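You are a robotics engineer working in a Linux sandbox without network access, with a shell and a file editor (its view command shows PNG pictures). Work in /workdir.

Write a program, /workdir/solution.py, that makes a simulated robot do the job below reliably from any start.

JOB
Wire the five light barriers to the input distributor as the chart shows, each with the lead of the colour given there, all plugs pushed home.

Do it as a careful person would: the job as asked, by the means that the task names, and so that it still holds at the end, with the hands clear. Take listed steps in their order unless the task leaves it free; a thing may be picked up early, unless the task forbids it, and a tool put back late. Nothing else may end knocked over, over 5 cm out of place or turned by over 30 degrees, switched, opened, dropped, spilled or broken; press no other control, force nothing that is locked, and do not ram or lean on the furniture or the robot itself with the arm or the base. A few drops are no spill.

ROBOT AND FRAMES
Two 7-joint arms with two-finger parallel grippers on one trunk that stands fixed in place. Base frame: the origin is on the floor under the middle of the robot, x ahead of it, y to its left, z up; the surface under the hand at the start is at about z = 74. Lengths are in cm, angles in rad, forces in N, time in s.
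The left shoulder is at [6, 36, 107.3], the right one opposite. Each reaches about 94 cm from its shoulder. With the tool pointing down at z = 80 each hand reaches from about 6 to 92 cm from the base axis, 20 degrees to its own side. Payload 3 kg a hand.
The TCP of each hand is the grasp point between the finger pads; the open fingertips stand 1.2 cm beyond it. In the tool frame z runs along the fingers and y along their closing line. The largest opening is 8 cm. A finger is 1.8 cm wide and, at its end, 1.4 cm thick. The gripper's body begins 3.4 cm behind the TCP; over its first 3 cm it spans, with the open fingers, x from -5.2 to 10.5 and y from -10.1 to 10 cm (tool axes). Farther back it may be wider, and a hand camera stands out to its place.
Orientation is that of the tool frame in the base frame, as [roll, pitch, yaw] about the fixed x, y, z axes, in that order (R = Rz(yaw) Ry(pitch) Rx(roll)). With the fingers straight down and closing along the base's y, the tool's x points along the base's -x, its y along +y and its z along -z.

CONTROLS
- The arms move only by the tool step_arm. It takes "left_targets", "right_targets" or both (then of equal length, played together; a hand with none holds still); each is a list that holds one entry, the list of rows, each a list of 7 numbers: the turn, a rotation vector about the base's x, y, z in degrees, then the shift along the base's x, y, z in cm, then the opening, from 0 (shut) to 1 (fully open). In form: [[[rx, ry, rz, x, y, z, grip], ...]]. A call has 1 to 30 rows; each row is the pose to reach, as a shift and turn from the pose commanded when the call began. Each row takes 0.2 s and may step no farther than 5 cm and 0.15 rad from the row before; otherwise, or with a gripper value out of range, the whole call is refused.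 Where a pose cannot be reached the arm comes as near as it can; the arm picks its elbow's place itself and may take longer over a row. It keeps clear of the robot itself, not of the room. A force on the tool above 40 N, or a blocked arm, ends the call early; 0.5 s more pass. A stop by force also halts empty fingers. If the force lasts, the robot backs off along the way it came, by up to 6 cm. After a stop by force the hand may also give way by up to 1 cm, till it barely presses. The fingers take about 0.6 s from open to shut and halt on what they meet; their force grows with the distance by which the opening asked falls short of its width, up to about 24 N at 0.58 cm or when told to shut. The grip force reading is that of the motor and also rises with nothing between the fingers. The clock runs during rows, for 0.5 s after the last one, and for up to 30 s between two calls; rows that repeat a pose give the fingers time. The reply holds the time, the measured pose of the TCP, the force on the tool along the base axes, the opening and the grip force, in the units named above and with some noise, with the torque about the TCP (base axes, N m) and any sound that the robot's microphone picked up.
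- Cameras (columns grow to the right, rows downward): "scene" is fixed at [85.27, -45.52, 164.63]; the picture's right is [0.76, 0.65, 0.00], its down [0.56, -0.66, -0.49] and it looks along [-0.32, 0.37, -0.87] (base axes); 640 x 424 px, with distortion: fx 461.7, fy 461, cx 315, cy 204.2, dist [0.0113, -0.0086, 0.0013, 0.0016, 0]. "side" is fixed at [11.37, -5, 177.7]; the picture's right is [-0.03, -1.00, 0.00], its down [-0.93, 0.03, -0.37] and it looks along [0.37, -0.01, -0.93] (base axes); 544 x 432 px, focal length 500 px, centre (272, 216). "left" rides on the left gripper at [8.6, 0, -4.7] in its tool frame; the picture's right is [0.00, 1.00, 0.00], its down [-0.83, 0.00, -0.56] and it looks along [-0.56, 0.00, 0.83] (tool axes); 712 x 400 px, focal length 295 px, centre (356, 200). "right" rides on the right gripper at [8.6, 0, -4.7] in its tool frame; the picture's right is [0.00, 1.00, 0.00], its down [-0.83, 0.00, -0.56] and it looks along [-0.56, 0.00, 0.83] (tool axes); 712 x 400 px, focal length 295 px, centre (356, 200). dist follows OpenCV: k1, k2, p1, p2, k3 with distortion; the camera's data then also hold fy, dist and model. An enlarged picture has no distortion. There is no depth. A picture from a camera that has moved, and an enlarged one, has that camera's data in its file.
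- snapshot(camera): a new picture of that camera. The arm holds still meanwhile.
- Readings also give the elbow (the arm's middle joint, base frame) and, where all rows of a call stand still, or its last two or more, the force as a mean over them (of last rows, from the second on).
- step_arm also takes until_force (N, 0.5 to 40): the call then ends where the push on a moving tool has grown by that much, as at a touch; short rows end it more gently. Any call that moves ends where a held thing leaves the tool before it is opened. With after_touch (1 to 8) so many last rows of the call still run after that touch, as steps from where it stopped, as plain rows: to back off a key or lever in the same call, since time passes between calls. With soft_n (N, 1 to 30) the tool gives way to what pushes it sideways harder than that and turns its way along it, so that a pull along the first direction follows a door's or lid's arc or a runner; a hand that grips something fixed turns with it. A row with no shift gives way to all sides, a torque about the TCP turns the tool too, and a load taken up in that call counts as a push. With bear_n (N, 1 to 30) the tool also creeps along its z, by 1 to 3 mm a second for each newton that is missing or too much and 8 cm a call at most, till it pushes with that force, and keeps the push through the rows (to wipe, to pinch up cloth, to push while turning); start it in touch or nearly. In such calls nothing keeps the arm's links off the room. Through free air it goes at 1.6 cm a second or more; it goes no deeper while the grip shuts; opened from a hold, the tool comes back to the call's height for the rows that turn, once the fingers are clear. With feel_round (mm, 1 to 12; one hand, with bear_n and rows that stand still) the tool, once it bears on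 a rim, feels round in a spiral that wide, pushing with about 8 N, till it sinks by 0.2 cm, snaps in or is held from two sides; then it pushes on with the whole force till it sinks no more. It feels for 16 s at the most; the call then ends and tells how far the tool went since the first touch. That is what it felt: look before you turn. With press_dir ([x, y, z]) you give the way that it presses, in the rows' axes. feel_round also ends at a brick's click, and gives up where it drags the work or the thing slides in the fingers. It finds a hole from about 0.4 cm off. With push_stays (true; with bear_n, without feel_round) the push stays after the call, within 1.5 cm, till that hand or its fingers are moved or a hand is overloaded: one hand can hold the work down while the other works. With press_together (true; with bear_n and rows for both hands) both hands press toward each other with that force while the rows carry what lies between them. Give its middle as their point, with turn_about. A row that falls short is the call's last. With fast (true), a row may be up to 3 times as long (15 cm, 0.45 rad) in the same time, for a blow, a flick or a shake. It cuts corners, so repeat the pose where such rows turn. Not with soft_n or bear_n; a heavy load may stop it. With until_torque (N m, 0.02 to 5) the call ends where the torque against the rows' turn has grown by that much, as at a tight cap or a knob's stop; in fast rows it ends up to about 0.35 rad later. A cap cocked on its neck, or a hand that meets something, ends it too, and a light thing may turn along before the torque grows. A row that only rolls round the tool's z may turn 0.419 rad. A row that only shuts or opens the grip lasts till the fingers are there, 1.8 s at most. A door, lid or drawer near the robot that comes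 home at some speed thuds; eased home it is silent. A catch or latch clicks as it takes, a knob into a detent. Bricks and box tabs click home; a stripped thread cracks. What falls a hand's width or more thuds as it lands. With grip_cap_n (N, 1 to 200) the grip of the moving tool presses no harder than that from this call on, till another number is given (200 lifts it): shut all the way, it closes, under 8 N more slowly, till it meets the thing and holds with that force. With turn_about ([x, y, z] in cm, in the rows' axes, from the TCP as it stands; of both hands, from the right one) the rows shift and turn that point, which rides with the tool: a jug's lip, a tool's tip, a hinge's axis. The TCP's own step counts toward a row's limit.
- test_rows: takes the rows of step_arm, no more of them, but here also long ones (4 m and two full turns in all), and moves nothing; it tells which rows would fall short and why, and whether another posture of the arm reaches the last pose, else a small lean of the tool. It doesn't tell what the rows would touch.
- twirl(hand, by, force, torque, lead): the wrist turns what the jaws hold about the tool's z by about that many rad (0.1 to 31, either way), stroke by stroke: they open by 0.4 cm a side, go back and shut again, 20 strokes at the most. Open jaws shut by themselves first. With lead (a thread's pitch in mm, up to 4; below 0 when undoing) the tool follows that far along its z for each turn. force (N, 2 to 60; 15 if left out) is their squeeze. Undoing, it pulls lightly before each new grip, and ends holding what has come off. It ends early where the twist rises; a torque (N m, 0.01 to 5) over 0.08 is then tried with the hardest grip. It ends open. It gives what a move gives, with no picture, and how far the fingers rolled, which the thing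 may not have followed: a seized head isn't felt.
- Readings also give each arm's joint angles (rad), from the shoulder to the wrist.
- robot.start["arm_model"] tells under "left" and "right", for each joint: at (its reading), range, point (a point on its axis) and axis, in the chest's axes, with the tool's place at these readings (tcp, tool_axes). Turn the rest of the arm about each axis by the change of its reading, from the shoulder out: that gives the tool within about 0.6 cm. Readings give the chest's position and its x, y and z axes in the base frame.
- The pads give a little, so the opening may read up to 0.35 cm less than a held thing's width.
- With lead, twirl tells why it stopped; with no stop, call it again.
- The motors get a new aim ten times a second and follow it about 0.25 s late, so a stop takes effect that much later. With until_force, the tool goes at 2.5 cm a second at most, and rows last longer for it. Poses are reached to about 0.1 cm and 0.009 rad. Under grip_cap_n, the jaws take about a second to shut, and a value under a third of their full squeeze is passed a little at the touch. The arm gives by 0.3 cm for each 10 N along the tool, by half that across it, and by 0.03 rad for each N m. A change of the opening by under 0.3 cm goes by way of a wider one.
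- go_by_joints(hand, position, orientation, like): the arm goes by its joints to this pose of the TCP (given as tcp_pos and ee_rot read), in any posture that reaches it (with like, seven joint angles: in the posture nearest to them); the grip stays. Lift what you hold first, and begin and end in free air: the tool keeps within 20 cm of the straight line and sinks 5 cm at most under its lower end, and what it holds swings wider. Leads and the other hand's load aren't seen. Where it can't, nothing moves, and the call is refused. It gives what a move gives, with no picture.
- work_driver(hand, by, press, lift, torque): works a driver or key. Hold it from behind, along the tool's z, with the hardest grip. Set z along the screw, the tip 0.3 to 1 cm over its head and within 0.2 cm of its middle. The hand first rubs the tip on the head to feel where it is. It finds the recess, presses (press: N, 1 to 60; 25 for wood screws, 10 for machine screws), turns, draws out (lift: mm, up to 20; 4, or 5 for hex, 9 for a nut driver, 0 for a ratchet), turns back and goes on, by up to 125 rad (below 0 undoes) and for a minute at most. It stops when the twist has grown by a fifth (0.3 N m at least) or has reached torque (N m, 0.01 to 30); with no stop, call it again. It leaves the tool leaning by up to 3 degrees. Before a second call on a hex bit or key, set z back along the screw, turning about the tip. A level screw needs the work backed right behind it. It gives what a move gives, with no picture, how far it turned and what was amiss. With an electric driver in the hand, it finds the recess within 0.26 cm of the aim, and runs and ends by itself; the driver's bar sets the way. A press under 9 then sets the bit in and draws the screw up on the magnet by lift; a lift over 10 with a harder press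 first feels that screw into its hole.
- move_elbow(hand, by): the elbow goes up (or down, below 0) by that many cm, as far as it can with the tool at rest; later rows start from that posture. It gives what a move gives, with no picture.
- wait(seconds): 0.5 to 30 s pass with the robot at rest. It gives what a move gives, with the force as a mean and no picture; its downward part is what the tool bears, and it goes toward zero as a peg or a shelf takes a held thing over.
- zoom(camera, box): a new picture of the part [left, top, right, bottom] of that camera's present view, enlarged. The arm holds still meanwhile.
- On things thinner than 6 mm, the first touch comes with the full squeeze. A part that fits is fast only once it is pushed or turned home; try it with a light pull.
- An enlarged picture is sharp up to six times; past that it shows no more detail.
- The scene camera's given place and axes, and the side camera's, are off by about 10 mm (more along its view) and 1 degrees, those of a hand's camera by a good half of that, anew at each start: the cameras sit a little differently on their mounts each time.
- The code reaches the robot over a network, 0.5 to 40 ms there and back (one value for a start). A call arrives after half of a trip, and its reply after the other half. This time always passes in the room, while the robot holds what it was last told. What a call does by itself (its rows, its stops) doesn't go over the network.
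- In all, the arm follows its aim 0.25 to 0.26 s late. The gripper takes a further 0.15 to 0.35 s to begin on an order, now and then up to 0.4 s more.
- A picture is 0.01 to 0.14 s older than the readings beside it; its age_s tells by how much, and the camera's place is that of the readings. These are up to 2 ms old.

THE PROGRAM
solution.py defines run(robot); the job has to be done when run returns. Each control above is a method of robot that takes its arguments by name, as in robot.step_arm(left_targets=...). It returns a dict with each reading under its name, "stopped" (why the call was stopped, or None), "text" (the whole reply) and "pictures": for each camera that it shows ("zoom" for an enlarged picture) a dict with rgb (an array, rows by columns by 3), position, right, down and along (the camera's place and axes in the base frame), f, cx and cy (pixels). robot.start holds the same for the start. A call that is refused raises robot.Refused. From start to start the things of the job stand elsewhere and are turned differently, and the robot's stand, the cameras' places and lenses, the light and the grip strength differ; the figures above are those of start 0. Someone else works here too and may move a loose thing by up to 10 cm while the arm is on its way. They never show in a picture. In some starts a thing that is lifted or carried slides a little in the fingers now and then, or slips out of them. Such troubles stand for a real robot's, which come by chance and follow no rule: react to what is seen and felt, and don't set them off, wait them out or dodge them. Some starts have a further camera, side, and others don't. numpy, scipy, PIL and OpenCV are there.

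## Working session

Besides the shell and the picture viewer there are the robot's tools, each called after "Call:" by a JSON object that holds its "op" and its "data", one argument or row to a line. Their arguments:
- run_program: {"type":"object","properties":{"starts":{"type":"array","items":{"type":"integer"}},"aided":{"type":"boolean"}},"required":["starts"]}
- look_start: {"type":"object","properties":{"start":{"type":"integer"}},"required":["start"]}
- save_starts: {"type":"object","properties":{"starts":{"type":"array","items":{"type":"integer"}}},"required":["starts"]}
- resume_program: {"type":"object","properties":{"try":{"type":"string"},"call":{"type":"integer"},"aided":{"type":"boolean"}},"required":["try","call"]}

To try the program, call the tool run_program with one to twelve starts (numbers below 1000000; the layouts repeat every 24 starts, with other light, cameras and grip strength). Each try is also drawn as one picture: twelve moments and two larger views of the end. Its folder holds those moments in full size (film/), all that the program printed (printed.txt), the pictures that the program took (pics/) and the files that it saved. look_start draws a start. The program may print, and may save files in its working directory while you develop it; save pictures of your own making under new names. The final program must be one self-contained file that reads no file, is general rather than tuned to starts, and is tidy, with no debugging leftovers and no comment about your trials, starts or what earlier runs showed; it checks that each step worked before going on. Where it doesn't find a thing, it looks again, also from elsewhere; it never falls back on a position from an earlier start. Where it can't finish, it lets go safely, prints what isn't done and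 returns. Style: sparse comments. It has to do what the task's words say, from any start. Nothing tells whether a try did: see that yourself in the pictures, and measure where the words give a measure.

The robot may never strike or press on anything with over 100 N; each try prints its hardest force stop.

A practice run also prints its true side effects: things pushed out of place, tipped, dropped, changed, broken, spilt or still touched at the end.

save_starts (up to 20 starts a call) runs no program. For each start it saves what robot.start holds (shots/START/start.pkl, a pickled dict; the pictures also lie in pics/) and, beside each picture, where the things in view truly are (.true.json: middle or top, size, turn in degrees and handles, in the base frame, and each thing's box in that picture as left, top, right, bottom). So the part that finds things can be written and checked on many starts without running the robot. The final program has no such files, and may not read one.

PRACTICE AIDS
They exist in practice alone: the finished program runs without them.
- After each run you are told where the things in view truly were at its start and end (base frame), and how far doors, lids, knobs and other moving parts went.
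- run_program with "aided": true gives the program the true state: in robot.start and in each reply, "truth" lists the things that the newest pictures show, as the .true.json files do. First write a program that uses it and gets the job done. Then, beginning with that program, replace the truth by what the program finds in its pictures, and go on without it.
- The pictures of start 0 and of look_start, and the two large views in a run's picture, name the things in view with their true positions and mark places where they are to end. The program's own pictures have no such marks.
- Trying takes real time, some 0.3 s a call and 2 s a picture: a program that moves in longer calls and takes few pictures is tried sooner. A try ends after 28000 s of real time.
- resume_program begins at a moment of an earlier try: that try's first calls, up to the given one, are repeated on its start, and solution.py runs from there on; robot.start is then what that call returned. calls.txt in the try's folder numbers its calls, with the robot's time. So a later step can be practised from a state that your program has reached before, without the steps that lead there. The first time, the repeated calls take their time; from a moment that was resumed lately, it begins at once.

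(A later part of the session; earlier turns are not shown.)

Call:
{"op": "run_program", "data": {
  "starts": [46,35,39,36,45]
}}

```text
start 46: the program ran to its end; ended at 935 s after 475 calls; force stops 0; side effects: none; picture: runs/021_start46/film.png
truly, at the start (base frame, cm): yellow lead middle [58.9, -9.5, 74.3]; yellow plug middle [57.5, 18.1, 74.7], turned 3.0 degrees; yellow plug middle [60.0, -37.1, 74.7], turned -177.0 degrees; green lead middle [70.1, 5.5, 74.3]; green plug middle [73.5, 32.9, 74.7], turned -8.0 degrees; green plug middle [67.4, -22.0, 74.7], turned 179.0 degrees; blue lead middle [52.3, -10.0, 74.3]; blue plug middle [49.3, 17.5, 74.7], turned 4.0 degrees; blue plug middle [55.1, -37.6, 74.7], turned -172.0 degrees; red lead middle [64.8, -8.4, 74.3]; red plug middle [62.9, 19.2, 74.7], turned 4.0 degrees; red plug middle [66.4, -36.0, 74.7], turned -177.0 degrees; black lead middle [55.0, 1.2, 74.3]; black plug middle [55.2, 28.7, 74.7], turned 0.0 degrees; black plug middle [55.2, -26.3, 74.7], turned -173.0 degrees
truly, at the end (base frame, cm): yellow lead middle [61.5, 6.3, 75.9]; yellow plug middle [73.7, 24.0, 78.2], turned -89.0 degrees; yellow plug middle [73.6, -9.2, 78.2], turned -91.0 degrees; green lead middle [63.4, 1.4, 76.5]; green plug middle [73.6, 19.0, 78.3], turned 89.0 degrees; green plug middle [73.6, -17.6, 78.2], turned -100.0 degrees; blue lead middle [61.3, 0.1, 76.2]; blue plug middle [73.7, 14.0, 78.2], turned -89.0 degrees; blue plug middle [73.6, -5.0, 78.2], turned -92.0 degrees; red lead middle [61.1, -6.6, 75.8]; red plug middle [73.6, 9.0, 78.2], turned -90.0 degrees; red plug middle [73.6, -21.8, 78.2], turned -91.0 degrees; black lead middle [59.6, -6.4, 75.9]; black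 plug middle [73.6, 3.9, 78.2], turned -92.0 degrees; black plug middle [73.6, -13.4, 78.2], turned -90.0 degrees
yellow<lay blue>lay red<lay green<spread green<lay green<lay green>pull | seats 10 pushes 10 leant 0
Trying again: stopped in row 6 (left hand): the force on the tool changed by as much as was asked; the commanded pose now lies on the row's line, as far along as the tool got.
Trying again: stopped in row 2 (left hand): the force on the tool changed by as much as was asked; the commanded pose now lies on the row's line, as far along as the tool got.
PRESS_IN B2 0.5700000000000012
PRESS_IN B2 0.45000000000000107
All ten plugs are home.

start 35: the program ran to its end; ended at 1355 s after 723 calls; force stops 0; side effects: none; picture: runs/021_start35/film.png
truly, at the start (base frame, cm): yellow lead middle [61.9, 4.7, 74.3]; yellow plug middle [65.0, 32.2, 74.7], turned -7.0 degrees; yellow plug middle [58.5, -22.7, 74.7], turned 173.0 degrees; green lead middle [71.4, -7.9, 74.3]; green plug middle [70.7, 19.7, 74.7], turned 1.0 degrees; green plug middle [71.8, -35.6, 74.7], turned -179.0 degrees; blue lead middle [49.8, -3.4, 74.3]; blue plug middle [50.0, 24.2, 74.7], turned -1.0 degrees; blue plug middle [49.3, -31.1, 74.7], turned 179.0 degrees; red lead middle [66.2, -15.8, 74.3]; red plug middle [65.2, 11.8, 74.7], turned 2.0 degrees; red plug middle [66.8, -43.5, 74.7], turned -178.0 degrees; black lead middle [56.2, -16.5, 74.3]; black plug middle [54.5, 11.1, 74.7], turned 3.0 degrees; black plug middle [57.5, -44.1, 74.7], turned -177.0 degrees
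truly, at the end (base frame, cm): yellow lead middle [63.2, -0.5, 76.5]; yellow plug middle [73.6, 18.9, 78.2], turned -88.0 degrees; yellow plug middle [73.5, -14.3, 78.2], turned -89.0 degrees; green lead middle [65.3, -3.2, 78.4]; green plug middle [73.6, 14.0, 78.3], turned -119.0 degrees; green plug middle [73.5, -22.6, 78.2], turned -90.0 degrees; blue lead middle [59.9, -3.6, 75.8]; blue plug middle [73.6, 9.0, 78.2], turned -89.0 degrees; blue plug middle [73.6, -10.0, 78.2], turned -92.0 degrees; red lead middle [61.9, -10.2, 75.6]; red plug middle [73.6, 4.0, 78.2], turned -90.0 degrees; red plug middle [73.6, -26.8, 78.2], turned -90.0 degrees; black lead middle [63.3, -6.0, 79.7]; black plug middle [73.6, -1.0, 78.2], turned -89.0 degrees; black plug middle [73.6, -18.4, 78.2], turned -79.0 degrees
black<lay yellow>lay red>spread green>spread green<lay black<lay green>pull green<pull green>pull green<pull green>pull green<pull green>pull green>lay green>lay | seats 10 pushes 10 leant 0
Trying again: stopped in row 5 (left hand): the force on the tool changed by as much as was asked; the commanded pose now lies on the row's line, as far along as the tool got.
Trying again: stopped in row 2 (right hand): the force on the tool changed by as much as was asked; the commanded pose now lies on the row's line, as far along as the tool got.
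Trying again: stopped in row 1 (left hand): the force on the tool changed by as much as was asked; the commanded pose now lies on the row's line, as far along as the tool got.
Trying again: the fingers did not close on the lead.
Trying again: stopped in row 1 (left hand): the force on the tool changed by as much as was asked; the commanded pose now lies on the row's line, as far along as the tool got.
Trying again: stopped in row 1 (right hand): the force on the tool changed by as much as was asked; the commanded pose now lies on the row's line, as far along as the tool got.
Trying again: stopped in row 1 (left hand): the force on the tool changed by as much as was asked; the commanded pose now lies on the row's line, as far along as the tool got.
PRESS_IN X4 0.2500000000000009
Trying again: stopped in row 5 (right hand): the force on the tool changed by as much as was asked; the commanded pose now lies on the row's line, as far along as the tool got.
NO STEP #647 t=1210  MISSING ['green']
All ten plugs are home.

start 39: the program ran to its end; ended at 952 s after 488 calls; force stops 1, the hardest at 40 N; side effects: none; picture: runs/021_start39/film.png
truly, at the start (base frame, cm): yellow lead middle [70.5, 1.3, 74.5]; yellow plug middle [64.2, 28.2, 74.7], turned -170.0 degrees; yellow plug middle [77.0, -25.4, 74.7], turned 3.0 degrees; green lead middle [71.5, -20.5, 74.3]; green plug middle [73.0, 6.8, 74.7], turned 9.0 degrees; green plug middle [68.6, -47.9, 74.7], turned 174.0 degrees; blue lead middle [55.3, -2.5, 74.3]; blue plug middle [55.8, 25.2, 74.7], turned -1.0 degrees; blue plug middle [54.5, -30.1, 74.7], turned 179.0 degrees; red lead middle [66.1, -17.7, 74.3]; red plug middle [66.7, 9.9, 74.7], turned 0.0 degrees; red plug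 middle [64.8, -45.3, 74.7], turned 178.0 degrees; black lead middle [66.1, 0.9, 74.3]; black plug middle [70.2, 28.1, 74.7], turned 0.0 degrees; black plug middle [61.0, -26.3, 74.7], turned 170.0 degrees
truly, at the end (base frame, cm): yellow lead middle [66.6, -1.6, 76.1]; yellow plug middle [78.6, 14.0, 78.3], turned -111.0 degrees; yellow plug middle [78.5, -19.1, 78.2], turned 88.0 degrees; green lead middle [68.5, -10.4, 75.5]; green plug middle [78.6, 9.0, 78.2], turned -87.0 degrees; green plug middle [78.6, -27.6, 78.2], turned 90.0 degrees; blue lead middle [65.3, -9.3, 75.9]; blue plug middle [78.6, 4.0, 78.2], turned -87.0 degrees; blue plug middle [78.6, -15.0, 78.2], turned -89.0 degrees; red lead middle [66.2, -15.2, 75.6]; red plug middle [78.6, -1.0, 78.2], turned -88.0 degrees; red plug middle [78.6, -31.8, 78.2], turned -90.0 degrees; black lead middle [66.5, -11.7, 76.7]; black plug middle [78.6, -6.0, 78.2], turned 91.0 degrees; black plug middle [78.6, -23.4, 78.2], turned 86.0 degrees
red<lay yellow<spread green>spread black>lay green>lay black<lay black<lay | seats 11 pushes 11 leant 0
Trying again: the fingers landed on something.
Trying again: stopped in row 6 (right hand): the force on the tool passed its limit at 40 N (the readings are from after the stop); the commanded pose is now the measured one.
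Trying again: stopped in row 9 (left hand): the force on the tool changed by as much as was asked; the commanded pose now lies on the row's line, as far along as the tool got.
Trying again: stopped in row 5 (left hand): the force on the tool changed by as much as was asked; the commanded pose now lies on the row's line, as far along as the tool got.
All ten plugs are home.

start 36: the program ran to its end; ended at 789 s after 387 calls; force stops 0; side effects: none; picture: runs/021_start36/film.png
truly, at the start (base frame, cm): yellow lead middle [63.3, 1.4, 74.3]; yellow plug middle [62.7, 29.1, 74.7], turned 1.0 degrees; yellow plug middle [63.5, -26.2, 74.7], turned -179.0 degrees; green lead middle [74.0, -15.7, 74.3]; green plug middle [73.2, 11.7, 74.7], turned 1.0 degrees; green plug middle [74.2, -43.3, 74.7], turned -179.0 degrees; blue lead middle [54.8, 1.4, 74.3]; blue plug middle [54.2, 29.0, 74.7], turned 1.0 degrees; blue plug middle [55.0, -26.3, 74.7], turned -179.0 degrees; red lead middle [73.5, -14.7, 74.4]; red plug middle [68.3, 12.5, 74.7], turned 7.0 degrees; red plug middle [78.8, -41.8, 74.7], turned -172.0 degrees; black lead middle [61.4, -11.3, 74.3]; black plug middle [58.7, 16.2, 74.7], turned 5.0 degrees; black plug middle [63.8, -38.8, 74.7], turned -175.0 degrees
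truly, at the end (base frame, cm): yellow lead middle [68.7, -0.9, 75.6]; yellow plug middle [78.6, 19.0, 78.2], turned -87.0 degrees; yellow plug middle [78.6, -14.2, 78.2], turned 90.0 degrees; green lead middle [67.3, -4.3, 76.0]; green plug middle [78.6, 14.0, 78.2], turned 90.0 degrees; green plug middle [78.6, -22.6, 78.2], turned -92.0 degrees; blue lead middle [64.5, 0.0, 75.4]; blue plug middle [78.6, 9.0, 78.1], turned -83.0 degrees; blue plug middle [78.6, -10.0, 78.2], turned -93.0 degrees; red lead middle [66.8, -9.6, 75.6]; red plug middle [78.6, 4.0, 78.2], turned -85.0 degrees; red plug middle [78.6, -26.8, 78.2], turned -90.0 degrees; black lead middle [64.8, -6.6, 75.9]; black plug middle [78.6, -1.0, 78.2], turned -90.0 degrees; black plug middle [78.6, -18.4, 78.2], turned -89.0 degrees
yellow>lay red>lay green>spread green<lay green<lay | seats 10 pushes 11 leant 0
All ten plugs are home.

start 45: the program ran to its end; ended at 913 s after 479 calls; force stops 0; side effects: none; picture: runs/021_start45/film.png
truly, at the start (base frame, cm): yellow lead middle [55.0, 6.6, 74.3]; yellow plug middle [56.6, 34.2, 74.7], turned -4.0 degrees; yellow plug middle [53.1, -21.0, 74.7], turned 176.0 degrees; green lead middle [64.7, 4.0, 74.4]; green plug middle [65.9, 31.5, 74.7], turned -1.0 degrees; green plug middle [63.1, -23.5, 74.7], turned 177.0 degrees; blue lead middle [46.4, 11.3, 74.3]; blue plug middle [48.5, 38.8, 74.7], turned -5.0 degrees; blue plug middle [43.8, -16.3, 74.7], turned 175.0 degrees; red lead middle [65.1, -6.8, 74.3]; red plug middle [64.5, 20.7, 74.7], turned 1.0 degrees; red plug middle [64.5, -34.5, 74.7], turned 179.0 degrees; black lead middle [49.1, -7.6, 74.3]; black plug middle [45.8, 19.9, 74.7],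 turned 7.0 degrees; black plug middle [51.3, -35.2, 74.7], turned -176.0 degrees; sticky notes middle [94.5, 30.0, 74.5], turned -102.0 degrees
truly, at the end (base frame, cm): yellow lead middle [56.5, 7.1, 75.7]; yellow plug middle [68.7, 24.0, 78.2], turned -90.0 degrees; yellow plug middle [68.6, -9.2, 78.2], turned -90.0 degrees; green lead middle [55.7, 15.5, 76.0]; green plug middle [68.5, 18.9, 78.2], turned 96.0 degrees; green plug middle [58.0, 15.0, 74.8], turned 52.0 degrees; blue lead middle [54.5, 5.1, 75.9]; blue plug middle [68.7, 14.0, 78.2], turned 92.0 degrees; blue plug middle [68.6, -5.0, 78.2], turned -91.0 degrees; red lead middle [60.1, -1.2, 75.9]; red plug middle [68.5, 9.0, 78.2], turned -119.0 degrees; red plug middle [68.6, -21.7, 78.2], turned -94.0 degrees; black lead middle [58.6, 2.4, 76.5]; black plug middle [68.6, 4.1, 78.2], turned -94.0 degrees; black plug middle [68.6, -13.3, 78.2], turned -92.0 degrees
yellow>lay green<spread red>spread blue>lay green>lay green>lay green<pull | seats 9 pushes 9 leant 0
Trying again: the fingers landed on something.
NO STEP #438 t=853  MISSING ['green']
NO STEP #450 t=869  MISSING ['green']
NO STEP #463 t=888  MISSING ['green']
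NO STEP #475 t=904  MISSING ['green']
Not done: green lead to X4.
```

```bash
cd /workdir; for s in 45 39; do echo == $s; grep -n -A400 BURY runs/021_start$s/log.txt | grep -v "SURVEY\|   close\|   push" | cut -c1-220; done
```

```text
== 45
28:BURY ('right', -12, -16, -130)
29-STEP 0.0 green/right/lay  (-12.0 -26.6 0.8) s3.5 k0 p0 r0 d0.68 c0.1 to (-12.0 -16.0 1.5) 230
30-   #206 r ['until_force'] [58.0, -15.53, 75.83] [-1.5, 1.1, 2.0] 1.35 in row 10 (right hand): the force on the tool changed by as much as []
31-   lower #207 left 0.32
34-STEP 12.9 red/left/seat B4 (-19.7 20.6 0.8) s3.7 k0 p0 r0 d0.68 c0.0
38-STEP 12.1 red/right/seat X5 (-22.7 -33.1 0.8) s3.7 k0 p0 r0 d0.68 c0.0
42-STEP 12.9 black/left/seat B5 (-24.0 18.6 0.8) s3.7 k-10 p0 r0 d0.96 c1.8
46-STEP 12.7 blue/left/seat B3 (-22.0 31.1 0.8) s3.7 k0 p0 r0 d0.68 c0.0
50-STEP 10.5 blue/right/seat X1 (-24.0 -24.7 0.8) s3.4 k0 p0 r0 d0.68 c0.2
54-STEP 14.4 yellow/left/seat B1 (-13.7 28.1 0.8) s3.7 k0 p0 r0 d0.68 c0.0
58-STEP 12.5 yellow/right/seat X2 (-16.1 -22.2 0.8) s3.7 k0 p0 r0 d0.68 c0.0
62-STEP 18.1 black/right/seat X3 (-18.5 -35.2 0.8) s3.7 k0 p0 r0 d0.68 c0.0
66-STEP 8.6 green/right/lay  (-10.3 -14.2 0.8) s1.9 k180 p0 r0 d0.96 c13.2 to (-13.7 -17.0 1.8) -41
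67-   #399 r ['until_force'] [58.65, -12.84, 75.98] [0.5, 0.7, 1.6] 2.41 in row 9 (right hand): the force on the tool changed by as much as  []
68-   lower #400 left 0.34
69-Trying again: the fingers landed on something.
70-GAPS #404 B1 0.07 B2 0.01 B3 0.03 B4 0.03 B5 0.05 X2 0.01 X1 -0.03 X5 -0.01 X3 0.07 | least q 0.57
74-STEP 13.8 green/left/pull  (-12.8 3.9 0.2) s0.0 k0 p0 r0 d1.03 c0.8 tow (-15.7 8.8 8.0)>(-19.5 24.0 8.0) rest (-13.3 -0.5 0.8)
76-NO STEP #438 t=853  MISSING ['green']
77-GAPS #441 B1 0.05 B2 0.09 B3 -0.03 B4 0.13 B5 0.05 X2 -0.01 X1 -0.05 X5 0.05 X3 0.01 | least q 0.50
79-NO STEP #450 t=869  MISSING ['green']
80-GAPS #454 B1 0.03 B2 0.09 B3 -0.03 B4 0.13 B5 0.03 X2 -0.01 X1 -0.01 X5 0.03 X3 0.01 | least q 0.51
82-NO STEP #463 t=888  MISSING ['green']
83-GAPS #466 B1 0.05 B2 0.11 B3 -0.01 B4 0.13 B5 0.05 X2 0.01 X1 0.01 X5 0.09 X3 0.05 | least q 0.50
85-NO STEP #475 t=904  MISSING ['green']
86-GAPS #478 B1 0.05 B2 0.11 B3 -0.03 B4 0.13 B5 0.05 X2 -0.01 X1 -0.05 X5 0.07 X3 0.01 | least q 0.50
87-Not done: green lead to X4.
== 39
28:BURY ('right', -9, -9, -70)
29-STEP 0.0 green/right/lay  (-17.4 -24.1 0.8) s2.7 k0 p0 r0 d0.68 c0.7 to (-8.7 -9.8 1.5) -70
30-   #188 r ['until_force'] [71.09, -18.79, 78.53] [-0.1, 0.4, 1.1] 1.37 in row 6 (right hand): the force on the tool passed its limit at 40 []
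31-Trying again: stopped in row 6 (right hand): the force on the tool passed its limit at 40 N (the readings are from after the stop); the commanded pose is now the measured one.
32-GAPS #200 B2 -0.05 | least q 0.65
35-STEP 12.1 blue/right/seat X1 (-25.7 -19.4 0.8) s3.7 k0 p0 r0 d0.68 c0.0
39-STEP 12.1 blue/left/seat B3 (-24.1 32.7 0.8) s3.7 k0 p0 r0 d0.68 c0.0
43-STEP 13.0 yellow/right/seat X2 (-23.1 -30.0 0.8) s3.7 k0 p0 r0 d0.68 c0.0
47-STEP 16.3 black/right/seat X3 (-12.4 -22.0 0.8) s3.0 k10 p0 r0 d0.96 c2.3
51-STEP 18.0 red/left/seat B4 (-13.0 19.1 0.8) s3.0 k-10 p-9 r-4 d0.82 c6.0
55-STEP 13.4 yellow/left/seat B1 (-20.5 23.6 0.8) s3.7 k0 p0 r0 d0.68 c0.0
56-   #336 l ['bear_n', 'feel_round', 'press_dir'] [77.28, 13.67, 78.78] [-0.9, -1.3, 0.5] 1.4 in row 4 (left hand): it sank and bears again, or is held from two  ['the left : [0.56, -0.27, -0.09]']
60-STEP 13.2 red/right/seat X5 (-15.1 -32.5 0.8) s3.7 k0 p0 r0 d0.68 c0.0
64-STEP 11.6 black/left/lay  (-12.0 14.1 0.8) s2.7 k180 p0 r0 d0.68 c11.2 to (-19.7 17.2 1.5) -35
65-   #380 l ['until_force'] [61.51, 7.04, 76.08] [3.3, 1.1, -0.3] 1.41 in row 9 (left hand): the force on the tool changed by as much as w []
66-Trying again: stopped in row 9 (left hand): the force on the tool changed by as much as was asked; the commanded pose now lies on the row's line, as far along as the tool got.
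67-GAPS #385 B1 -0.69 B2 -0.05 B3 0.01 B4 0.03 X2 0.13 X1 -0.05 X5 -0.03 X3 -0.01 | least q 0.55
70-STEP 12.1 black/left/lay  (-17.2 16.5 0.8) s4.3 k180 p0 r0 d0.96 c12.1 to (-22.6 16.1 1.8) -35
71-   #401 l ['until_force'] [60.88, 6.38, 76.36] [2.1, 0.7, -0.2] 1.35 in row 5 (left hand): the force on the tool changed by as much as w []
72-Trying again: stopped in row 5 (left hand): the force on the tool changed by as much as was asked; the commanded pose now lies on the row's line, as far along as the tool got.
73-   #403 l [] [60.8, 6.41, 88.06] [0.0, -0.8, -0.8] 2.56  ['heard: pop']
74-GAPS #412 B2 -0.05 B3 0.01 B4 -0.01 X2 0.11 X1 -0.07 X5 -0.05 X3 -0.03 | least q 0.46
77-STEP 11.7 yellow/left/seat B1 (-9.4 22.2 0.8) s3.7 k0 p0 r0 d0.68 c0.0
81-STEP 10.7 black/left/seat B5 (-19.8 16.7 0.8) s3.7 k0 p-16 r0 d0.82 c3.0
85-STEP 11.4 green/right/seat X4 (-18.0 -23.4 0.8) s3.7 k10 p0 r0 d0.68 c0.4
87-GAPS #487 B1 -0.01 B2 -0.01 B3 0.03 B4 0.01 B5 0.01 X2 0.15 X4 0.01 X1 -0.01 X5 -0.03 X3 0.03 | least q 0.51
88-All ten plugs are home.
```

```bash
cd /workdir; for s in 46 35 36; do echo == $s; grep -n -A400 BURY runs/021_start$s/log.txt | grep -v "SURVEY\|   close\|   push.*True" | cut -c1-200; done
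```

```text
== 46
22:BURY ('left', -10, 7, 150)
23-STEP 0.0 green/left/lay  (-12.1 27.2 0.7) s2.7 k0 p0 r0 d0.68 c0.7 to (-10.7 7.4 1.5) -210
26-STEP 13.9 blue/right/seat X1 (-24.1 -37.1 0.7) s3.7 k0 p0 r0 d0.68 c0.0
30-STEP 10.5 blue/left/seat B3 (-25.5 18.7 0.7) s3.7 k0 p0 r0 d0.68 c0.0
34-STEP 17.7 yellow/right/seat X2 (-15.6 -28.3 0.7) s3.7 k0 p0 r0 d0.68 c0.0
38-STEP 15.5 yellow/left/seat B1 (-16.1 23.2 0.7) s3.7 k0 p0 r0 d0.96 c1.4
42-STEP 17.0 black/right/seat X3 (-20.0 -25.5 0.7) s3.7 k0 p0 r0 d0.68 c0.0
46-STEP 13.4 black/left/seat B5 (-19.5 26.0 0.7) s3.7 k0 p0 r0 d0.68 c0.0
50-STEP 14.7 red/right/seat X5 (-8.8 -32.0 0.7) s3.7 k0 p0 r0 d0.68 c0.0
54-STEP 17.4 red/left/seat B4 (-21.8 18.3 0.7) s3.7 k-10 p0 r0 d0.68 c0.6
59-STEP 8.0 green/left/lay  (-8.9 6.9 0.7) s3.5 k180 p0 r0 d0.96 c12.0 to (-11.9 1.7 1.8) 1
60-   #389 l ['until_force'] [64.12, 3.67, 76.27] [1.8, 1.2, 0.5] 1.37 in row 6 (left hand): the force on the tool changed by as much as w []
61-Trying again: stopped in row 6 (left hand): the force on the tool changed by as much as was asked; the commanded pose now lies on the row's line, as far along as the tool got.
62-GAPS #394 B1 -0.01 B3 -0.07 B4 0.01 B5 0.03 X2 0.01 X4 0.03 X1 0.01 X5 0.01 X3 0.05 | least q 0.55
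66-STEP 14.6 green/right/pull  (-17.7 9.2 0.2) s0.0 k-50 p0 r0 d1.03 c2.2 tow (-14.7 -2.8 4.0)>(-21.0 -10.0 4.0) rest (-13.7 -1.6 0.7)
69-STEP 5.4 green/left/seat B2 (-13.9 -4.3 0.7) s3.7 k0 p0 r-4 d0.68 c0.2
70-   #439 l ['bear_n', 'feel_round', 'press_dir'] [72.14, 18.99, 78.94] [-0.6, 0.4, 0.6] 1.38 in row 4 (left hand): it sank and bears again, or is held from two  ['the left : [0.58, 0.05, 0.05]']
71-   push #440 False sank 0.83 off [-0.28  0.01 -0.15] w 1.37 pitch 0.0
72-   #441 l ['until_force'] [72.24, 18.99, 78.74] [-4.1, 0.2, -1.0] 1.37 in row 4 (left hand): the force on the tool changed by as much as w []
73-   #442 l ['until_force'] [72.16, 19.0, 78.76] [-0.2, -0.4, -2.7] 1.36 in row 2 (left hand): the force on the tool changed by as much as w []
74-Trying again: stopped in row 2 (left hand): the force on the tool changed by as much as was asked; the commanded pose now lies on the row's line, as far along as the tool got.
75-   #445 l ['until_force'] [72.18, 18.97, 79.0] [-2.6, 0.3, 0.2] 1.37 in row 1 (left hand): the force on the tool changed by as much as w []
76-   #446 l ['until_force'] [72.19, 18.96, 78.98] [-2.6, 1.3, -0.5] 1.37 in row 2 (left hand): the force on the tool changed by as much as w []
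77-GAPS #451 B1 -0.01 B2 0.57 B3 -0.03 B4 0.03 B5 0.05 X2 0.07 X4 0.03 X1 0.01 X5 0.01 X3 0.05 | least q 0.50
78-PRESS_IN B2 0.5700000000000012
79-GAPS #463 B1 -0.03 B2 0.45 B3 -0.05 B4 0.03 B5 0.05 X2 0.03 X4 -0.01 X1 -0.01 X5 -0.03 X3 0.03 | least q 0.50
80-PRESS_IN B2 0.45000000000000107
81-GAPS #474 B1 -0.03 B2 -0.09 B3 -0.05 B4 0.03 B5 0.07 X2 0.01 X4 -0.01 X1 -0.01 X5 0.01 X3 0.03 | least q 0.52
82-All ten plugs are home.
== 35
24:BURY ('left', -8, 13, 80)
25-STEP 0.0 green/left/lay  (-23.0 20.3 0.8) s3.5 k0 p0 r0 d0.96 c1.9 to (-8.0 13.0 1.8) 80
26-   #194 l ['until_force'] [67.05, 8.05, 78.47] [-1.1, 0.0, -0.9] 1.37 in row 5 (left hand): the force on the tool changed by as much as w []
27-Trying again: stopped in row 5 (left hand): the force on the tool changed by as much as was asked; the commanded pose now lies on the row's line, as far along as the tool got.
28-GAPS #206 X4 -0.05 | least q 0.66
31-STEP 13.5 blue/right/seat X1 (-25.6 -25.4 0.8) s3.4 k0 p0 r0 d0.68 c0.2
35-STEP 11.5 blue/left/seat B3 (-25.0 28.1 0.8) s3.7 k0 p0 r0 d0.68 c0.0
39-STEP 15.1 red/left/seat B4 (-15.8 25.1 0.8) s3.7 k0 p0 r0 d0.68 c0.0
43-STEP 12.0 red/right/seat X5 (-13.5 -29.4 0.8) s3.7 k0 p0 r0 d0.68 c0.0
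47-STEP 18.3 yellow/right/seat X2 (-21.9 -20.6 0.8) s3.7 k0 p0 r0 d0.68 c0.3
51-STEP 13.8 yellow/left/seat B1 (-11.5 29.5 0.8) s3.7 k0 p0 r0 d0.68 c0.0
55-STEP 24.8 black/right/seat X3 (-17.9 -28.2 0.8) s3.7 k0 p0 r0 d0.68 c0.0
59-STEP 10.0 black/left/lay  (-20.5 23.7 0.8) s1.1 k-40 p0 r0 d0.68 c6.4 to (-18.2 25.9 1.5) 95
62-STEP 12.9 black/left/seat B5 (-17.5 23.6 0.8) s3.7 k0 p0 r0 d0.68 c0.0
66-STEP 19.8 green/right/pull  (-24.4 -2.9 0.2) s0.0 k180 p0 r0 d1.03 c0.5 tow (-34.6 -6.2 8.0)>(-13.5 -20.0 8.0) rest (-30.3 -9.0 0.8)
67-   #431 r ['until_force'] [44.68, -8.42, 84.01] [3.7, -0.9, -0.8] 0.25 in row 2 (right hand): the force on the tool changed by as much as  []
68-Trying again: stopped in row 2 (right hand): the force on the tool changed by as much as was asked; the commanded pose now lies on the row's line, as far along as the tool got.
69-GAPS #442 B1 0.01 B3 -0.01 B4 -0.01 B5 0.01 X2 -0.01 X4 0.01 X1 -0.03 X5 -0.05 X3 -0.03 | least q 0.55
72-STEP 20.8 green/left/pull  (-22.7 -4.6 0.2) s0.0 k180 p0 r0 d1.03 c1.1 tow (-32.2 -0.2 13.0)>(-13.5 -8.0 13.0) rest (-32.5 -0.1 0.8)
73-   #464 l ['until_force'] [48.55, -7.84, 84.33] [3.7, -1.1, -1.9] 0.33 in row 1 (left hand): the force on the tool changed by as much as w []
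74-Trying again: stopped in row 1 (left hand): the force on the tool changed by as much as was asked; the commanded pose now lies on the row's line, as far along as the tool got.
75-GAPS #475 B1 0.07 B3 -0.01 B4 0.03 B5 0.03 X2 -0.01 X4 0.09 X1 0.01 X5 -0.01 X3 -0.01 | least q 0.52
78-STEP 21.1 green/right/pull  (-22.4 -5.1 0.2) s0.0 k180 p0 r0 d1.03 c2.4 tow (-34.8 -6.1 13.0)>(-13.5 -22.0 13.0) rest (-30.5 -9.3 0.8)
79-Trying again: the fingers did not close on the lead.
80-GAPS #498 B1 -0.03 B3 -0.03 B4 -0.03 B5 -0.05 X2 -0.01 X4 0.07 X1 -0.01 X5 -0.03 X3 -0.01 | least q 0.54
83-STEP 21.8 green/left/pull  (-24.7 -4.2 0.2) s0.0 k180 p0 r0 d1.03 c2.7 tow (-32.2 -1.3 8.0)>(-13.5 -8.0 8.0) rest (-33.4 -0.9 0.8)
84-   #520 l ['until_force'] [46.52, -7.54, 83.98] [3.6, -1.3, -1.4] 0.32 in row 1 (left hand): the force on the tool changed by as much as w []
85-Trying again: stopped in row 1 (left hand): the force on the tool changed by as much as was asked; the commanded pose now lies on the row's line, as far along as the tool got.
86-GAPS #532 B1 -0.01 B3 -0.03 B4 -0.03 B5 -0.01 X2 -0.01 X4 0.13 X1 -0.01 X5 -0.03 X3 -0.01 | least q 0.54
89-STEP 21.5 green/right/pull  (-24.8 -4.4 0.2) s0.0 k-50 p0 r0 d1.03 c3.5 tow (-34.4 -5.6 8.0)>(-13.5 -20.0 8.0) rest (-30.8 -8.1 0.8)
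90-   #554 r ['until_force'] [46.11, -8.34, 83.91] [4.9, -2.6, -1.1] 0.27 in row 1 (right hand): the force on the tool changed by as much as  []
91-Trying again: stopped in row 1 (right hand): the force on the tool changed by as much as was asked; the commanded pose now lies on the row's line, as far along as the tool got.
92-GAPS #565 B1 0.01 B3 -0.03 B4 -0.03 B5 -0.01 X2 -0.05 X4 0.15 X1 -0.03 X5 -0.05 X3 -0.03 | least q 0.50
95-STEP 22.0 green/left/pull  (-22.3 -5.9 0.2) s0.0 k180 p0 r0 d1.03 c3.3 tow (-31.5 -0.7 13.0)>(-13.5 -8.0 13.0) rest (-32.9 -0.1 0.8)
96-   #584 l ['until_force'] [49.15, -8.99, 84.25] [5.2, -3.2, -2.7] 0.32 in row 1 (left hand): the force on the tool changed by as much as w []
97-Trying again: stopped in row 1 (left hand): the force on the tool changed by as much as was asked; the commanded pose now lies on the row's line, as far along as the tool got.
98-GAPS #595 B1 0.01 B3 -0.03 B4 -0.05 B5 -0.01 X2 0.01 X4 0.25 X1 0.01 X5 -0.01 X3 0.03 | least q 0.50
99-PRESS_IN X4 0.2500000000000009
100-GAPS #606 B1 0.01 B3 -0.03 B4 -0.03 B5 -0.01 X2 -0.03 X4 -0.05 X1 -0.05 X5 -0.05 X3 -0.03 | least q 0.59
103-STEP 21.2 green/right/pull  (-24.8 -5.5 0.2) s0.0 k-130 p0 r0 d1.03 c3.4 tow (-36.1 -4.4 13.0)>(-13.5 -20.0 13.0) rest (-29.6 -8.9 0.8)
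104-   #624 r ['until_force'] [46.95, -8.89, 75.25] [0.9, 0.4, 0.2] 4.4 in row 3 (right hand): the force on the tool changed by as much as  []
105-   #627 r ['until_force'] [47.09, -8.96, 83.47] [2.4, -1.1, -1.2] 0.26 in row 5 (right hand): the force on the tool changed by as much as  []
106-Trying again: stopped in row 5 (right hand): the force on the tool changed by as much as was asked; the commanded pose now lies on the row's line, as far along as the tool got.
107-GAPS #638 B1 0.01 B3 -0.01 B4 0.01 B5 0.03 X2 -0.01 X4 -0.01 X1 -0.01 X5 -0.01 X3 -0.03 | least q 0.34
109-NO STEP #647 t=1210  MISSING ['green']
110-GAPS #650 B1 0.01 B3 -0.03 B4 -0.01 B5 0.01 X2 0.11 X4 0.07 X1 -0.01 X5 -0.03 X3 -0.03 | least q 0.54
113-STEP 11.8 green/right/lay  (-13.4 -16.1 0.8) s3.5 k0 p0 r0 d0.96 c11.5 to (-12.9 -13.1 1.8) 3
116-STEP 9.2 green/right/lay  (-12.9 -13.2 0.8) s4.3 k0 p0 r0 d0.68 c1.1 to (-26.4 -9.0 1.5) 143
117-   #687 r ['until_force'] [48.72, -13.68, 75.48] [1.0, 1.0, 1.9] 1.38 in row 4 (right hand): the force on the tool changed by as much as  []
120-STEP 8.9 green/left/seat B2 (-26.7 -8.2 0.8) s3.7 k0 p0 r0 d0.68 c1.5
122-GAPS #722 B1 0.03 B2 -0.03 B3 0.01 B4 -0.01 B5 0.01 X2 0.07 X4 0.05 X1 -0.05 X5 -0.05 X3 -0.05 | least q 0.57
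123-All ten plugs are home.
== 36
18:BURY ('left', -14, 11, 100)
19-STEP 0.0 green/left/lay  (-13.4 26.7 0.7) s1.9 k0 p0 r0 d0.68 c1.3 to (-14.3 12.6 1.5) 100
22-STEP 12.3 blue/right/seat X1 (-25.0 -20.6 0.7) s3.7 k0 p0 r0 d0.68 c0.0
26-STEP 14.5 red/left/seat B4 (-11.7 15.8 0.7) s3.0 k-20 p-5 r0 d0.68 c4.5
27-   #196 l ['bear_n', 'feel_round', 'press_dir'] [77.36, 4.11, 78.82] [0.1, -0.7, -0.5] 1.33 in row 4 (left hand): it sank and bears again, or is held from two  ['the left : [0.43, 0.12, 0.05]']
28-   push #196 False sank 0.78 off [-0.84  0.16 -0.1 ] w 1.33 pitch -5.0
32-STEP 15.1 red/right/seat X5 (-10.1 -35.7 0.7) s3.7 k0 p0 r0 d0.68 c0.0
36-STEP 18.8 blue/left/seat B3 (-25.8 31.8 0.7) s3.7 k0 p0 r0 d0.68 c0.0
40-STEP 15.1 black/left/seat B5 (-21.2 19.9 0.7) s3.7 k-10 p-9 r0 d0.68 c0.8
44-STEP 13.6 black/right/seat X3 (-16.6 -31.0 0.7) s3.7 k0 p0 r0 d0.68 c0.0
48-STEP 15.6 yellow/right/seat X2 (-13.2 -27.6 0.7) s3.7 k0 p0 r4 d0.68 c0.2
52-STEP 15.9 yellow/left/seat B1 (-17.1 22.4 0.7) s3.7 k0 p0 r0 d0.68 c0.0
56-STEP 5.5 green/left/lay  (-8.3 15.8 0.7) s1.1 k160 p24 r0 d0.96 c6.3 to (-22.4 20.9 1.7) -79
59-STEP 10.7 green/left/seat B2 (-22.1 20.1 0.7) s3.7 k0 p0 r0 d0.68 c0.0
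61-GAPS #386 B1 0.03 B2 0.09 B3 0.09 B4 0.05 B5 0.01 X2 0.01 X4 -0.01 X1 0.01 X5 -0.03 X3 0.01 | least q 0.57
62-All ten plugs are home.
```

```bash
cd /workdir && ls && wc -l src/*.py && cp -r src /tmp/src_v6 && cat dev/build.sh && cat src/a_head.py src/f_layout.py
```

```text
dev
pics
runs
shots
solution.py
src
start0
view
  147 src/a_head.py
  114 src/b_sockets.py
  108 src/c_reading.py
   49 src/d_bench.py
  171 src/e_plugs.py
  132 src/f_layout.py
  150 src/g_grasps.py
  279 src/h_plans.py
  169 src/m_robot.py
  389 src/p_job.py
   10 src/z_run.py
 1718 total
#!/bin/bash
cd /workdir; cat src/[a-y]_*.py > dev/core.py
if [ -n "$1" ]; then cat dev/core.py "$@" > solution.py; else cat dev/core.py src/z_run.py > solution.py; fi
python3 -m py_compile solution.py && rm -rf __pycache__
"""Wires five light barriers to the input distributor as the wiring chart shows."""
import collections
import contextlib
import itertools
import math
import re

import cv2
import numpy as np
from numpy.lib.stride_tricks import sliding_window_view
from scipy import ndimage
from scipy.optimize import least_squares, minimize
from scipy.sparse import csgraph, csr_matrix
from scipy.spatial.transform import Rotation

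# Lengths are in cm, angles in degrees unless named otherwise.
TABLE = 74.0
SOCKET_HEIGHT = 4.15
RING_RADIUS = 0.88
MAX_OPENING = 8.0
CAMERA_PLACE = np.array([8.6, 0.0, -4.7])
CAMERA_TILT = 34.2
HANDS = ('left', 'right')
SIDE = {'left': 1, 'right': -1}
UP = np.array([0.0, 0.0, 1.0])
FINGERS_DOWN = np.diag([-1.0, 1.0, -1.0])


def turn(axis, degrees):
    return Rotation.from_euler(axis, degrees, degrees=True).as_matrix()


def tool_axes(angles):
    """Fingers down, turned by (yaw, pitch, roll): the camera looks toward yaw, pitch lowers its gaze."""
    return turn('ZYX', angles) @ FINGERS_DOWN


def heading(yaw):
    return np.stack([np.cos(np.radians(yaw)), np.sin(np.radians(yaw)), np.zeros(np.shape(yaw))], axis=-1)


def yaw_of(vector):
    return np.degrees(np.arctan2(vector[..., 1], vector[..., 0]))


def flat_distance(a, b):
    return np.linalg.norm((np.asarray(a) - b)[..., :2], axis=-1)


def distance_to(points, course):
    return flat_distance(np.asarray(points)[..., None, :], course).min(axis=-1)


def other_hand(hand):
    return HANDS[hand == 'left']


def beyond(value, limit):
    return np.maximum(value - limit, 0)


def combinations(*values):
    return np.array(list(itertools.product(*values)), float)


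def wrap(degrees):
    return (degrees + 180.0) % 360.0 - 180.0


def unit(vector):
    return vector / np.linalg.norm(vector, axis=-1, keepdims=True)


def box_corners(origin, axes, *spans):
    return origin + combinations(*spans) @ np.transpose(axes)


def fill_hull(image, pixels, value):
    hull = cv2.convexHull(np.round(np.clip(pixels, -9999, 9999) * 16).astype(np.int32))
    cv2.fillConvexPoly(image, hull, value, shift=4)


class Pose:
    def __init__(self, place, yaw=0.0, pitch=0.0, roll=0.0):
        self.place, self.angles = np.array(place, float), np.array([yaw, pitch, roll], float)
        self.axes = tool_axes(self.angles)

    def shifted(self, shift):
        return Pose(self.place + shift, *self.angles)

    def toward(self, other, part):
        return Pose(self.place + part * (other.place - self.place), *self.angles + part * (other.angles - self.angles))

    def raised_to(self, height):
        return Pose([*self.place[:2], TABLE + height], *self.angles)


class View:
    """A hand camera's picture; `mount` (turn in rad, shift) corrects its stated place, `pads` stand in it."""

    def __init__(self, picture, mount=None, pads=()):
        mount = np.zeros(6) if mount is None else mount
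        stated = np.column_stack([picture['right'], picture['down'], picture['along']])
        self.picture, self.pads = picture, pads
        self.axes = stated @ Rotation.from_rotvec(mount[:3]).as_matrix()
        self.place = np.asarray(picture['position']) + stated @ mount[3:]
        self.f = picture['f']
        self.centre = np.array([picture['cx'], picture['cy']]) - 0.5
        self.rgb = picture['rgb']

    def project(self, points):
        local = (np.asarray(points) - self.place) @ self.axes
        return self.centre + self.f * local[..., :2] / np.maximum(local[..., 2:], 1e-3)

    def ray(self, pixels):
        xy = (np.asarray(pixels, float) - self.centre) / self.f
        return unit(np.concatenate([xy, np.ones_like(xy[..., :1])], -1) @ self.axes.T)

    def on_plane(self, pixels, point, normal):
        rays = self.ray(pixels)
        return self.place + rays * (((point - self.place) @ normal) / (rays @ normal))[..., None]

    def shows(self, points, margin=2):
        uv = self.project(points)
        height, width = self.rgb.shape[:2]
        return ((uv[..., 0] > margin) & (uv[..., 0] < width - 1 - margin)
                & (uv[..., 1] > margin) & (uv[..., 1] < height - 1 - margin))

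    def covered_by(self, solids):
        mask = np.zeros(self.rgb.shape[:2], np.uint8)
        for corners in solids:
            if ((corners - self.place) @ self.axes[:, 2]).min() > 1:
                fill_hull(mask, self.project(corners), 1)
        return mask > 0

    def sample(self, points, image=None):
        """The picture's values at a 2-d grid of points."""
        uv = np.clip(self.project(points), -9, 9999).astype(np.float32)
        image = self.rgb if image is None else image
        return cv2.remap(image.astype(np.float32), uv[..., 0], uv[..., 1], cv2.INTER_LINEAR,
                         borderMode=cv2.BORDER_REPLICATE)


def grid(origin, row_axis, rows, column_axis, columns):
    return (np.asarray(origin) + np.asarray(rows)[:, None, None] * row_axis
            + np.asarray(columns)[None, :, None] * column_axis)



# ---------------------------------------------------------------- layout

# A seated plug's cable may still be off the table this far from it.
ARCH_LENGTH = 16.0


def cheapest_paths(cost, start):
    """The cost of the way from a cell to each other cell of a map, and each cell's predecessor."""
    nodes = np.arange(cost.size).reshape(cost.shape)
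    pairs = [(nodes[:, :-1], nodes[:, 1:], 1), (nodes[:-1], nodes[1:], 1),
             (nodes[:-1, :-1], nodes[1:, 1:], 1.41), (nodes[:-1, 1:], nodes[1:, :-1], 1.41)]
    first, second = (np.concatenate([pair[k].ravel() for pair in pairs]) for k in (0, 1))
    steps = np.concatenate([np.full(pair[0].size, pair[2] * CELL / 2) for pair in pairs])
    graph = csr_matrix((steps * (cost.flat[first] + cost.flat[second]), (first, second)), (cost.size,) * 2)
    return csgraph.dijkstra(graph, directed=False, indices=nodes[start], return_predecessors=True)


class Layout:
    """Where the loose plugs and the cables lie, each part taken from its steepest view; `spoilt` are failed grasps."""

    def __init__(self, bench, views, seated, spoilt=()):
        self.bench, self.seated, self.spoilt = bench, list(seated), spoilt
        self.loose, self.unseen = [], []
        evidences = [Evidence(view, bench, [plug.outline(0.3) for plug in seated]) for view in views]
        level = bench.cells + 0.3 * UP
        hidden = np.array([~e.view.shows(level, 15) | (e.view.sample(level, e.valid) < 0.5) for e in evidences])
        slants = 9 * hidden + [flat_distance(level, view.place) / (view.place[2] - TABLE) + 0.01 * view.place[2]
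                               for view in views]
        flaws = slants + 4 * ndimage.uniform_filter(hidden.astype(float), (1, 19, 19))
        self.find_loose(evidences, (flaws < flaws.min(axis=0) + 0.1) & (bench.local(level)[..., 0] < 4) & ~hidden.all(axis=0))
        for evidence, plug in itertools.product(evidences, self.loose):
            for kind, points in plug.parts(0.3):
                fill_hull(evidence.shares[plug.colour], evidence.view.project(points), 0)
                if kind != BODY:
                    fill_hull(evidence.shares['black'], evidence.view.project(points), 0)
        self.cables = {colour: np.choose(slants.argmin(axis=0), [e.view.sample(level, e.shares[colour])
                                                                 * e.view.shows(level) for e in evidences])
                       for colour in COLOURS}
        self.traces = {colour: self.trace(colour) for colour in COLOURS if self.ends(colour)}
        self.mend_black()
        self.any_cable = np.max(list(self.cables.values()), axis=0)
        self.foreign = {colour: np.max([share for other, share in self.cables.items() if other != colour], axis=0)
                        for colour in COLOURS}
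        self.room = {colour: CELL * ndimage.distance_transform_edt(self.foreign[colour] < 0.4) for colour in COLOURS}
        self.aloft = np.max([np.zeros(bench.shape)] + [self.cables[plug.colour] * (
            flat_distance(level, plug.at(PLUG_LENGTH)) < ARCH_LENGTH) for plug in seated], axis=0)

    def find_loose(self, evidences, regions):
        found = [plug for evidence, region in zip(evidences, regions) for colour in self.unfinished()
                 for plug in find_plugs(evidence, self.bench, colour, region)]
        for plug in sorted(found, key=lambda plug: -plug.quality):
            if (plug.quality > 0.42 and len(self.ends(plug.colour)) < 2
                    and all(math.dist(plug.middle, other.middle) > (3 if other.colour == plug.colour else 1.1)
                            for other in self.loose)):
                self.loose.append(plug)

    def mend_black(self):
        """Takes the shadows beside other leads out of the black cable's map, and fills it in over the plugs' noses."""
        course, fronts, others = np.zeros((3, *self.bench.shape), np.uint8)
        course[self.bench.index(self.traces.get('black', np.empty((0, 3))))] = 1
        others[np.max([self.cables[colour] for colour in TINTS], axis=0) > 0.3] = 1
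        for plug in self.loose:
            self.bench.draw(fronts, plug.outline(kinds=(NOSE, COLLAR)), 1)
            self.bench.draw(others, plug.outline(), 1)
        near, black = ndimage.distance_transform_edt(course == 0), self.cables['black']
        apart = (black > 0.85) & (CELL * ndimage.distance_transform_edt(others == 0) > 1)
        apart = ndimage.binary_propagation(apart & (near >= 2.5), mask=black > 0.85) & (near >= 2.5)
        self.cables['black'] = np.maximum(black * (apart | (near < 2.5)), fronts * (near < 1.5))

    def unfinished(self):
        return [colour for colour in COLOURS if sum(plug.colour == colour for plug in self.seated) < 2]

    def ends(self, colour):
        return [plug for plug in self.loose + self.seated + self.unseen if plug.colour == colour]

    def missing(self):
        return [colour for colour in COLOURS if len(self.ends(colour)) < 2]

    def other_end(self, plug):
        return next((other for other in self.ends(plug.colour) if other is not plug), None)

    def trace(self, colour):
        """The cable's course from the first of its known ends to the second, or as far as it is seen."""
        boots = [self.bench.index(plug.at(PLUG_LENGTH + 0.3)) for plug in self.ends(colour)]
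        own, hidden = np.clip(1.5 * np.array([self.cables[colour], np.max(list(self.cables.values()), axis=0)]), 0, 1)
        costs, before = cheapest_paths(1 + (1 - own) * (14 - 9 * hidden), boots[0])
        if len(boots) == 2:
            path = [np.ravel_multi_index(boots[1], own.shape)]
        else:
            away = np.linalg.norm(self.bench.cells - self.bench.cells[boots[0]], axis=2)
            path = [np.argmax(3.5 * away.ravel() - costs)]
        while before[path[-1]] >= 0:
            path.append(before[path[-1]])
        return self.bench.cells.reshape(-1, 3)[path[::-1]]

    def course_from(self, plug):
        return self.traces[plug.colour][::1 if self.ends(plug.colour)[0] is plug else -1]

    def guess_missing(self):
        """Puts a stand-in for each unseen plug where its cable would end if it ran straight on."""
        for colour in self.missing():
            course = self.traces.get(colour, [])
            if len(course) > 30:
                direction = unit(course[-1] - course[-20])
                rest = max(CABLE_LENGTH - np.linalg.norm(np.diff(course[::5], axis=0), axis=1).sum(), 1)
                self.traces[colour] = np.vstack([course, course[-1] + np.outer(np.arange(CELL, rest, CELL), direction)])
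                self.unseen.append(Plug(colour, self.traces[colour][-1] + PLUG_LENGTH * direction + PLUG_RADIUS * UP,
                                        direction))

    def lying_over(self, colour):
        """The colours of the other leads that cross on top of this one."""
        cells = self.bench.index(self.traces[colour])
        return {other for other in self.unfinished() if other != colour
                and np.clip(self.cables[other][cells] - self.cables[colour][cells] - 0.1, 0, 1).sum() > 0.5}

    def on_a_cable(self, plug):
        """Whether another lead's cable crosses the plug, so that it may not lie level."""
        axis = plug.at(np.arange(0.6, 5.2, 0.3)[:, None])
        return any(distance_to(axis, course).min() < 0.35 for colour, course in self.traces.items() if colour != plug.colour)

    def heights(self, without):
        """A map of how high the solid things stand, but for one plug."""
        heights = self.bench.heights.copy()
        for plug in self.loose + self.seated:
            if plug is not without:
                top = np.zeros_like(heights)
                for _, points in plug.parts():
                    self.bench.draw(top, points, float(points[:, 2].max() - TABLE))
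                np.maximum(heights, top, out=heights)
        return heights
```

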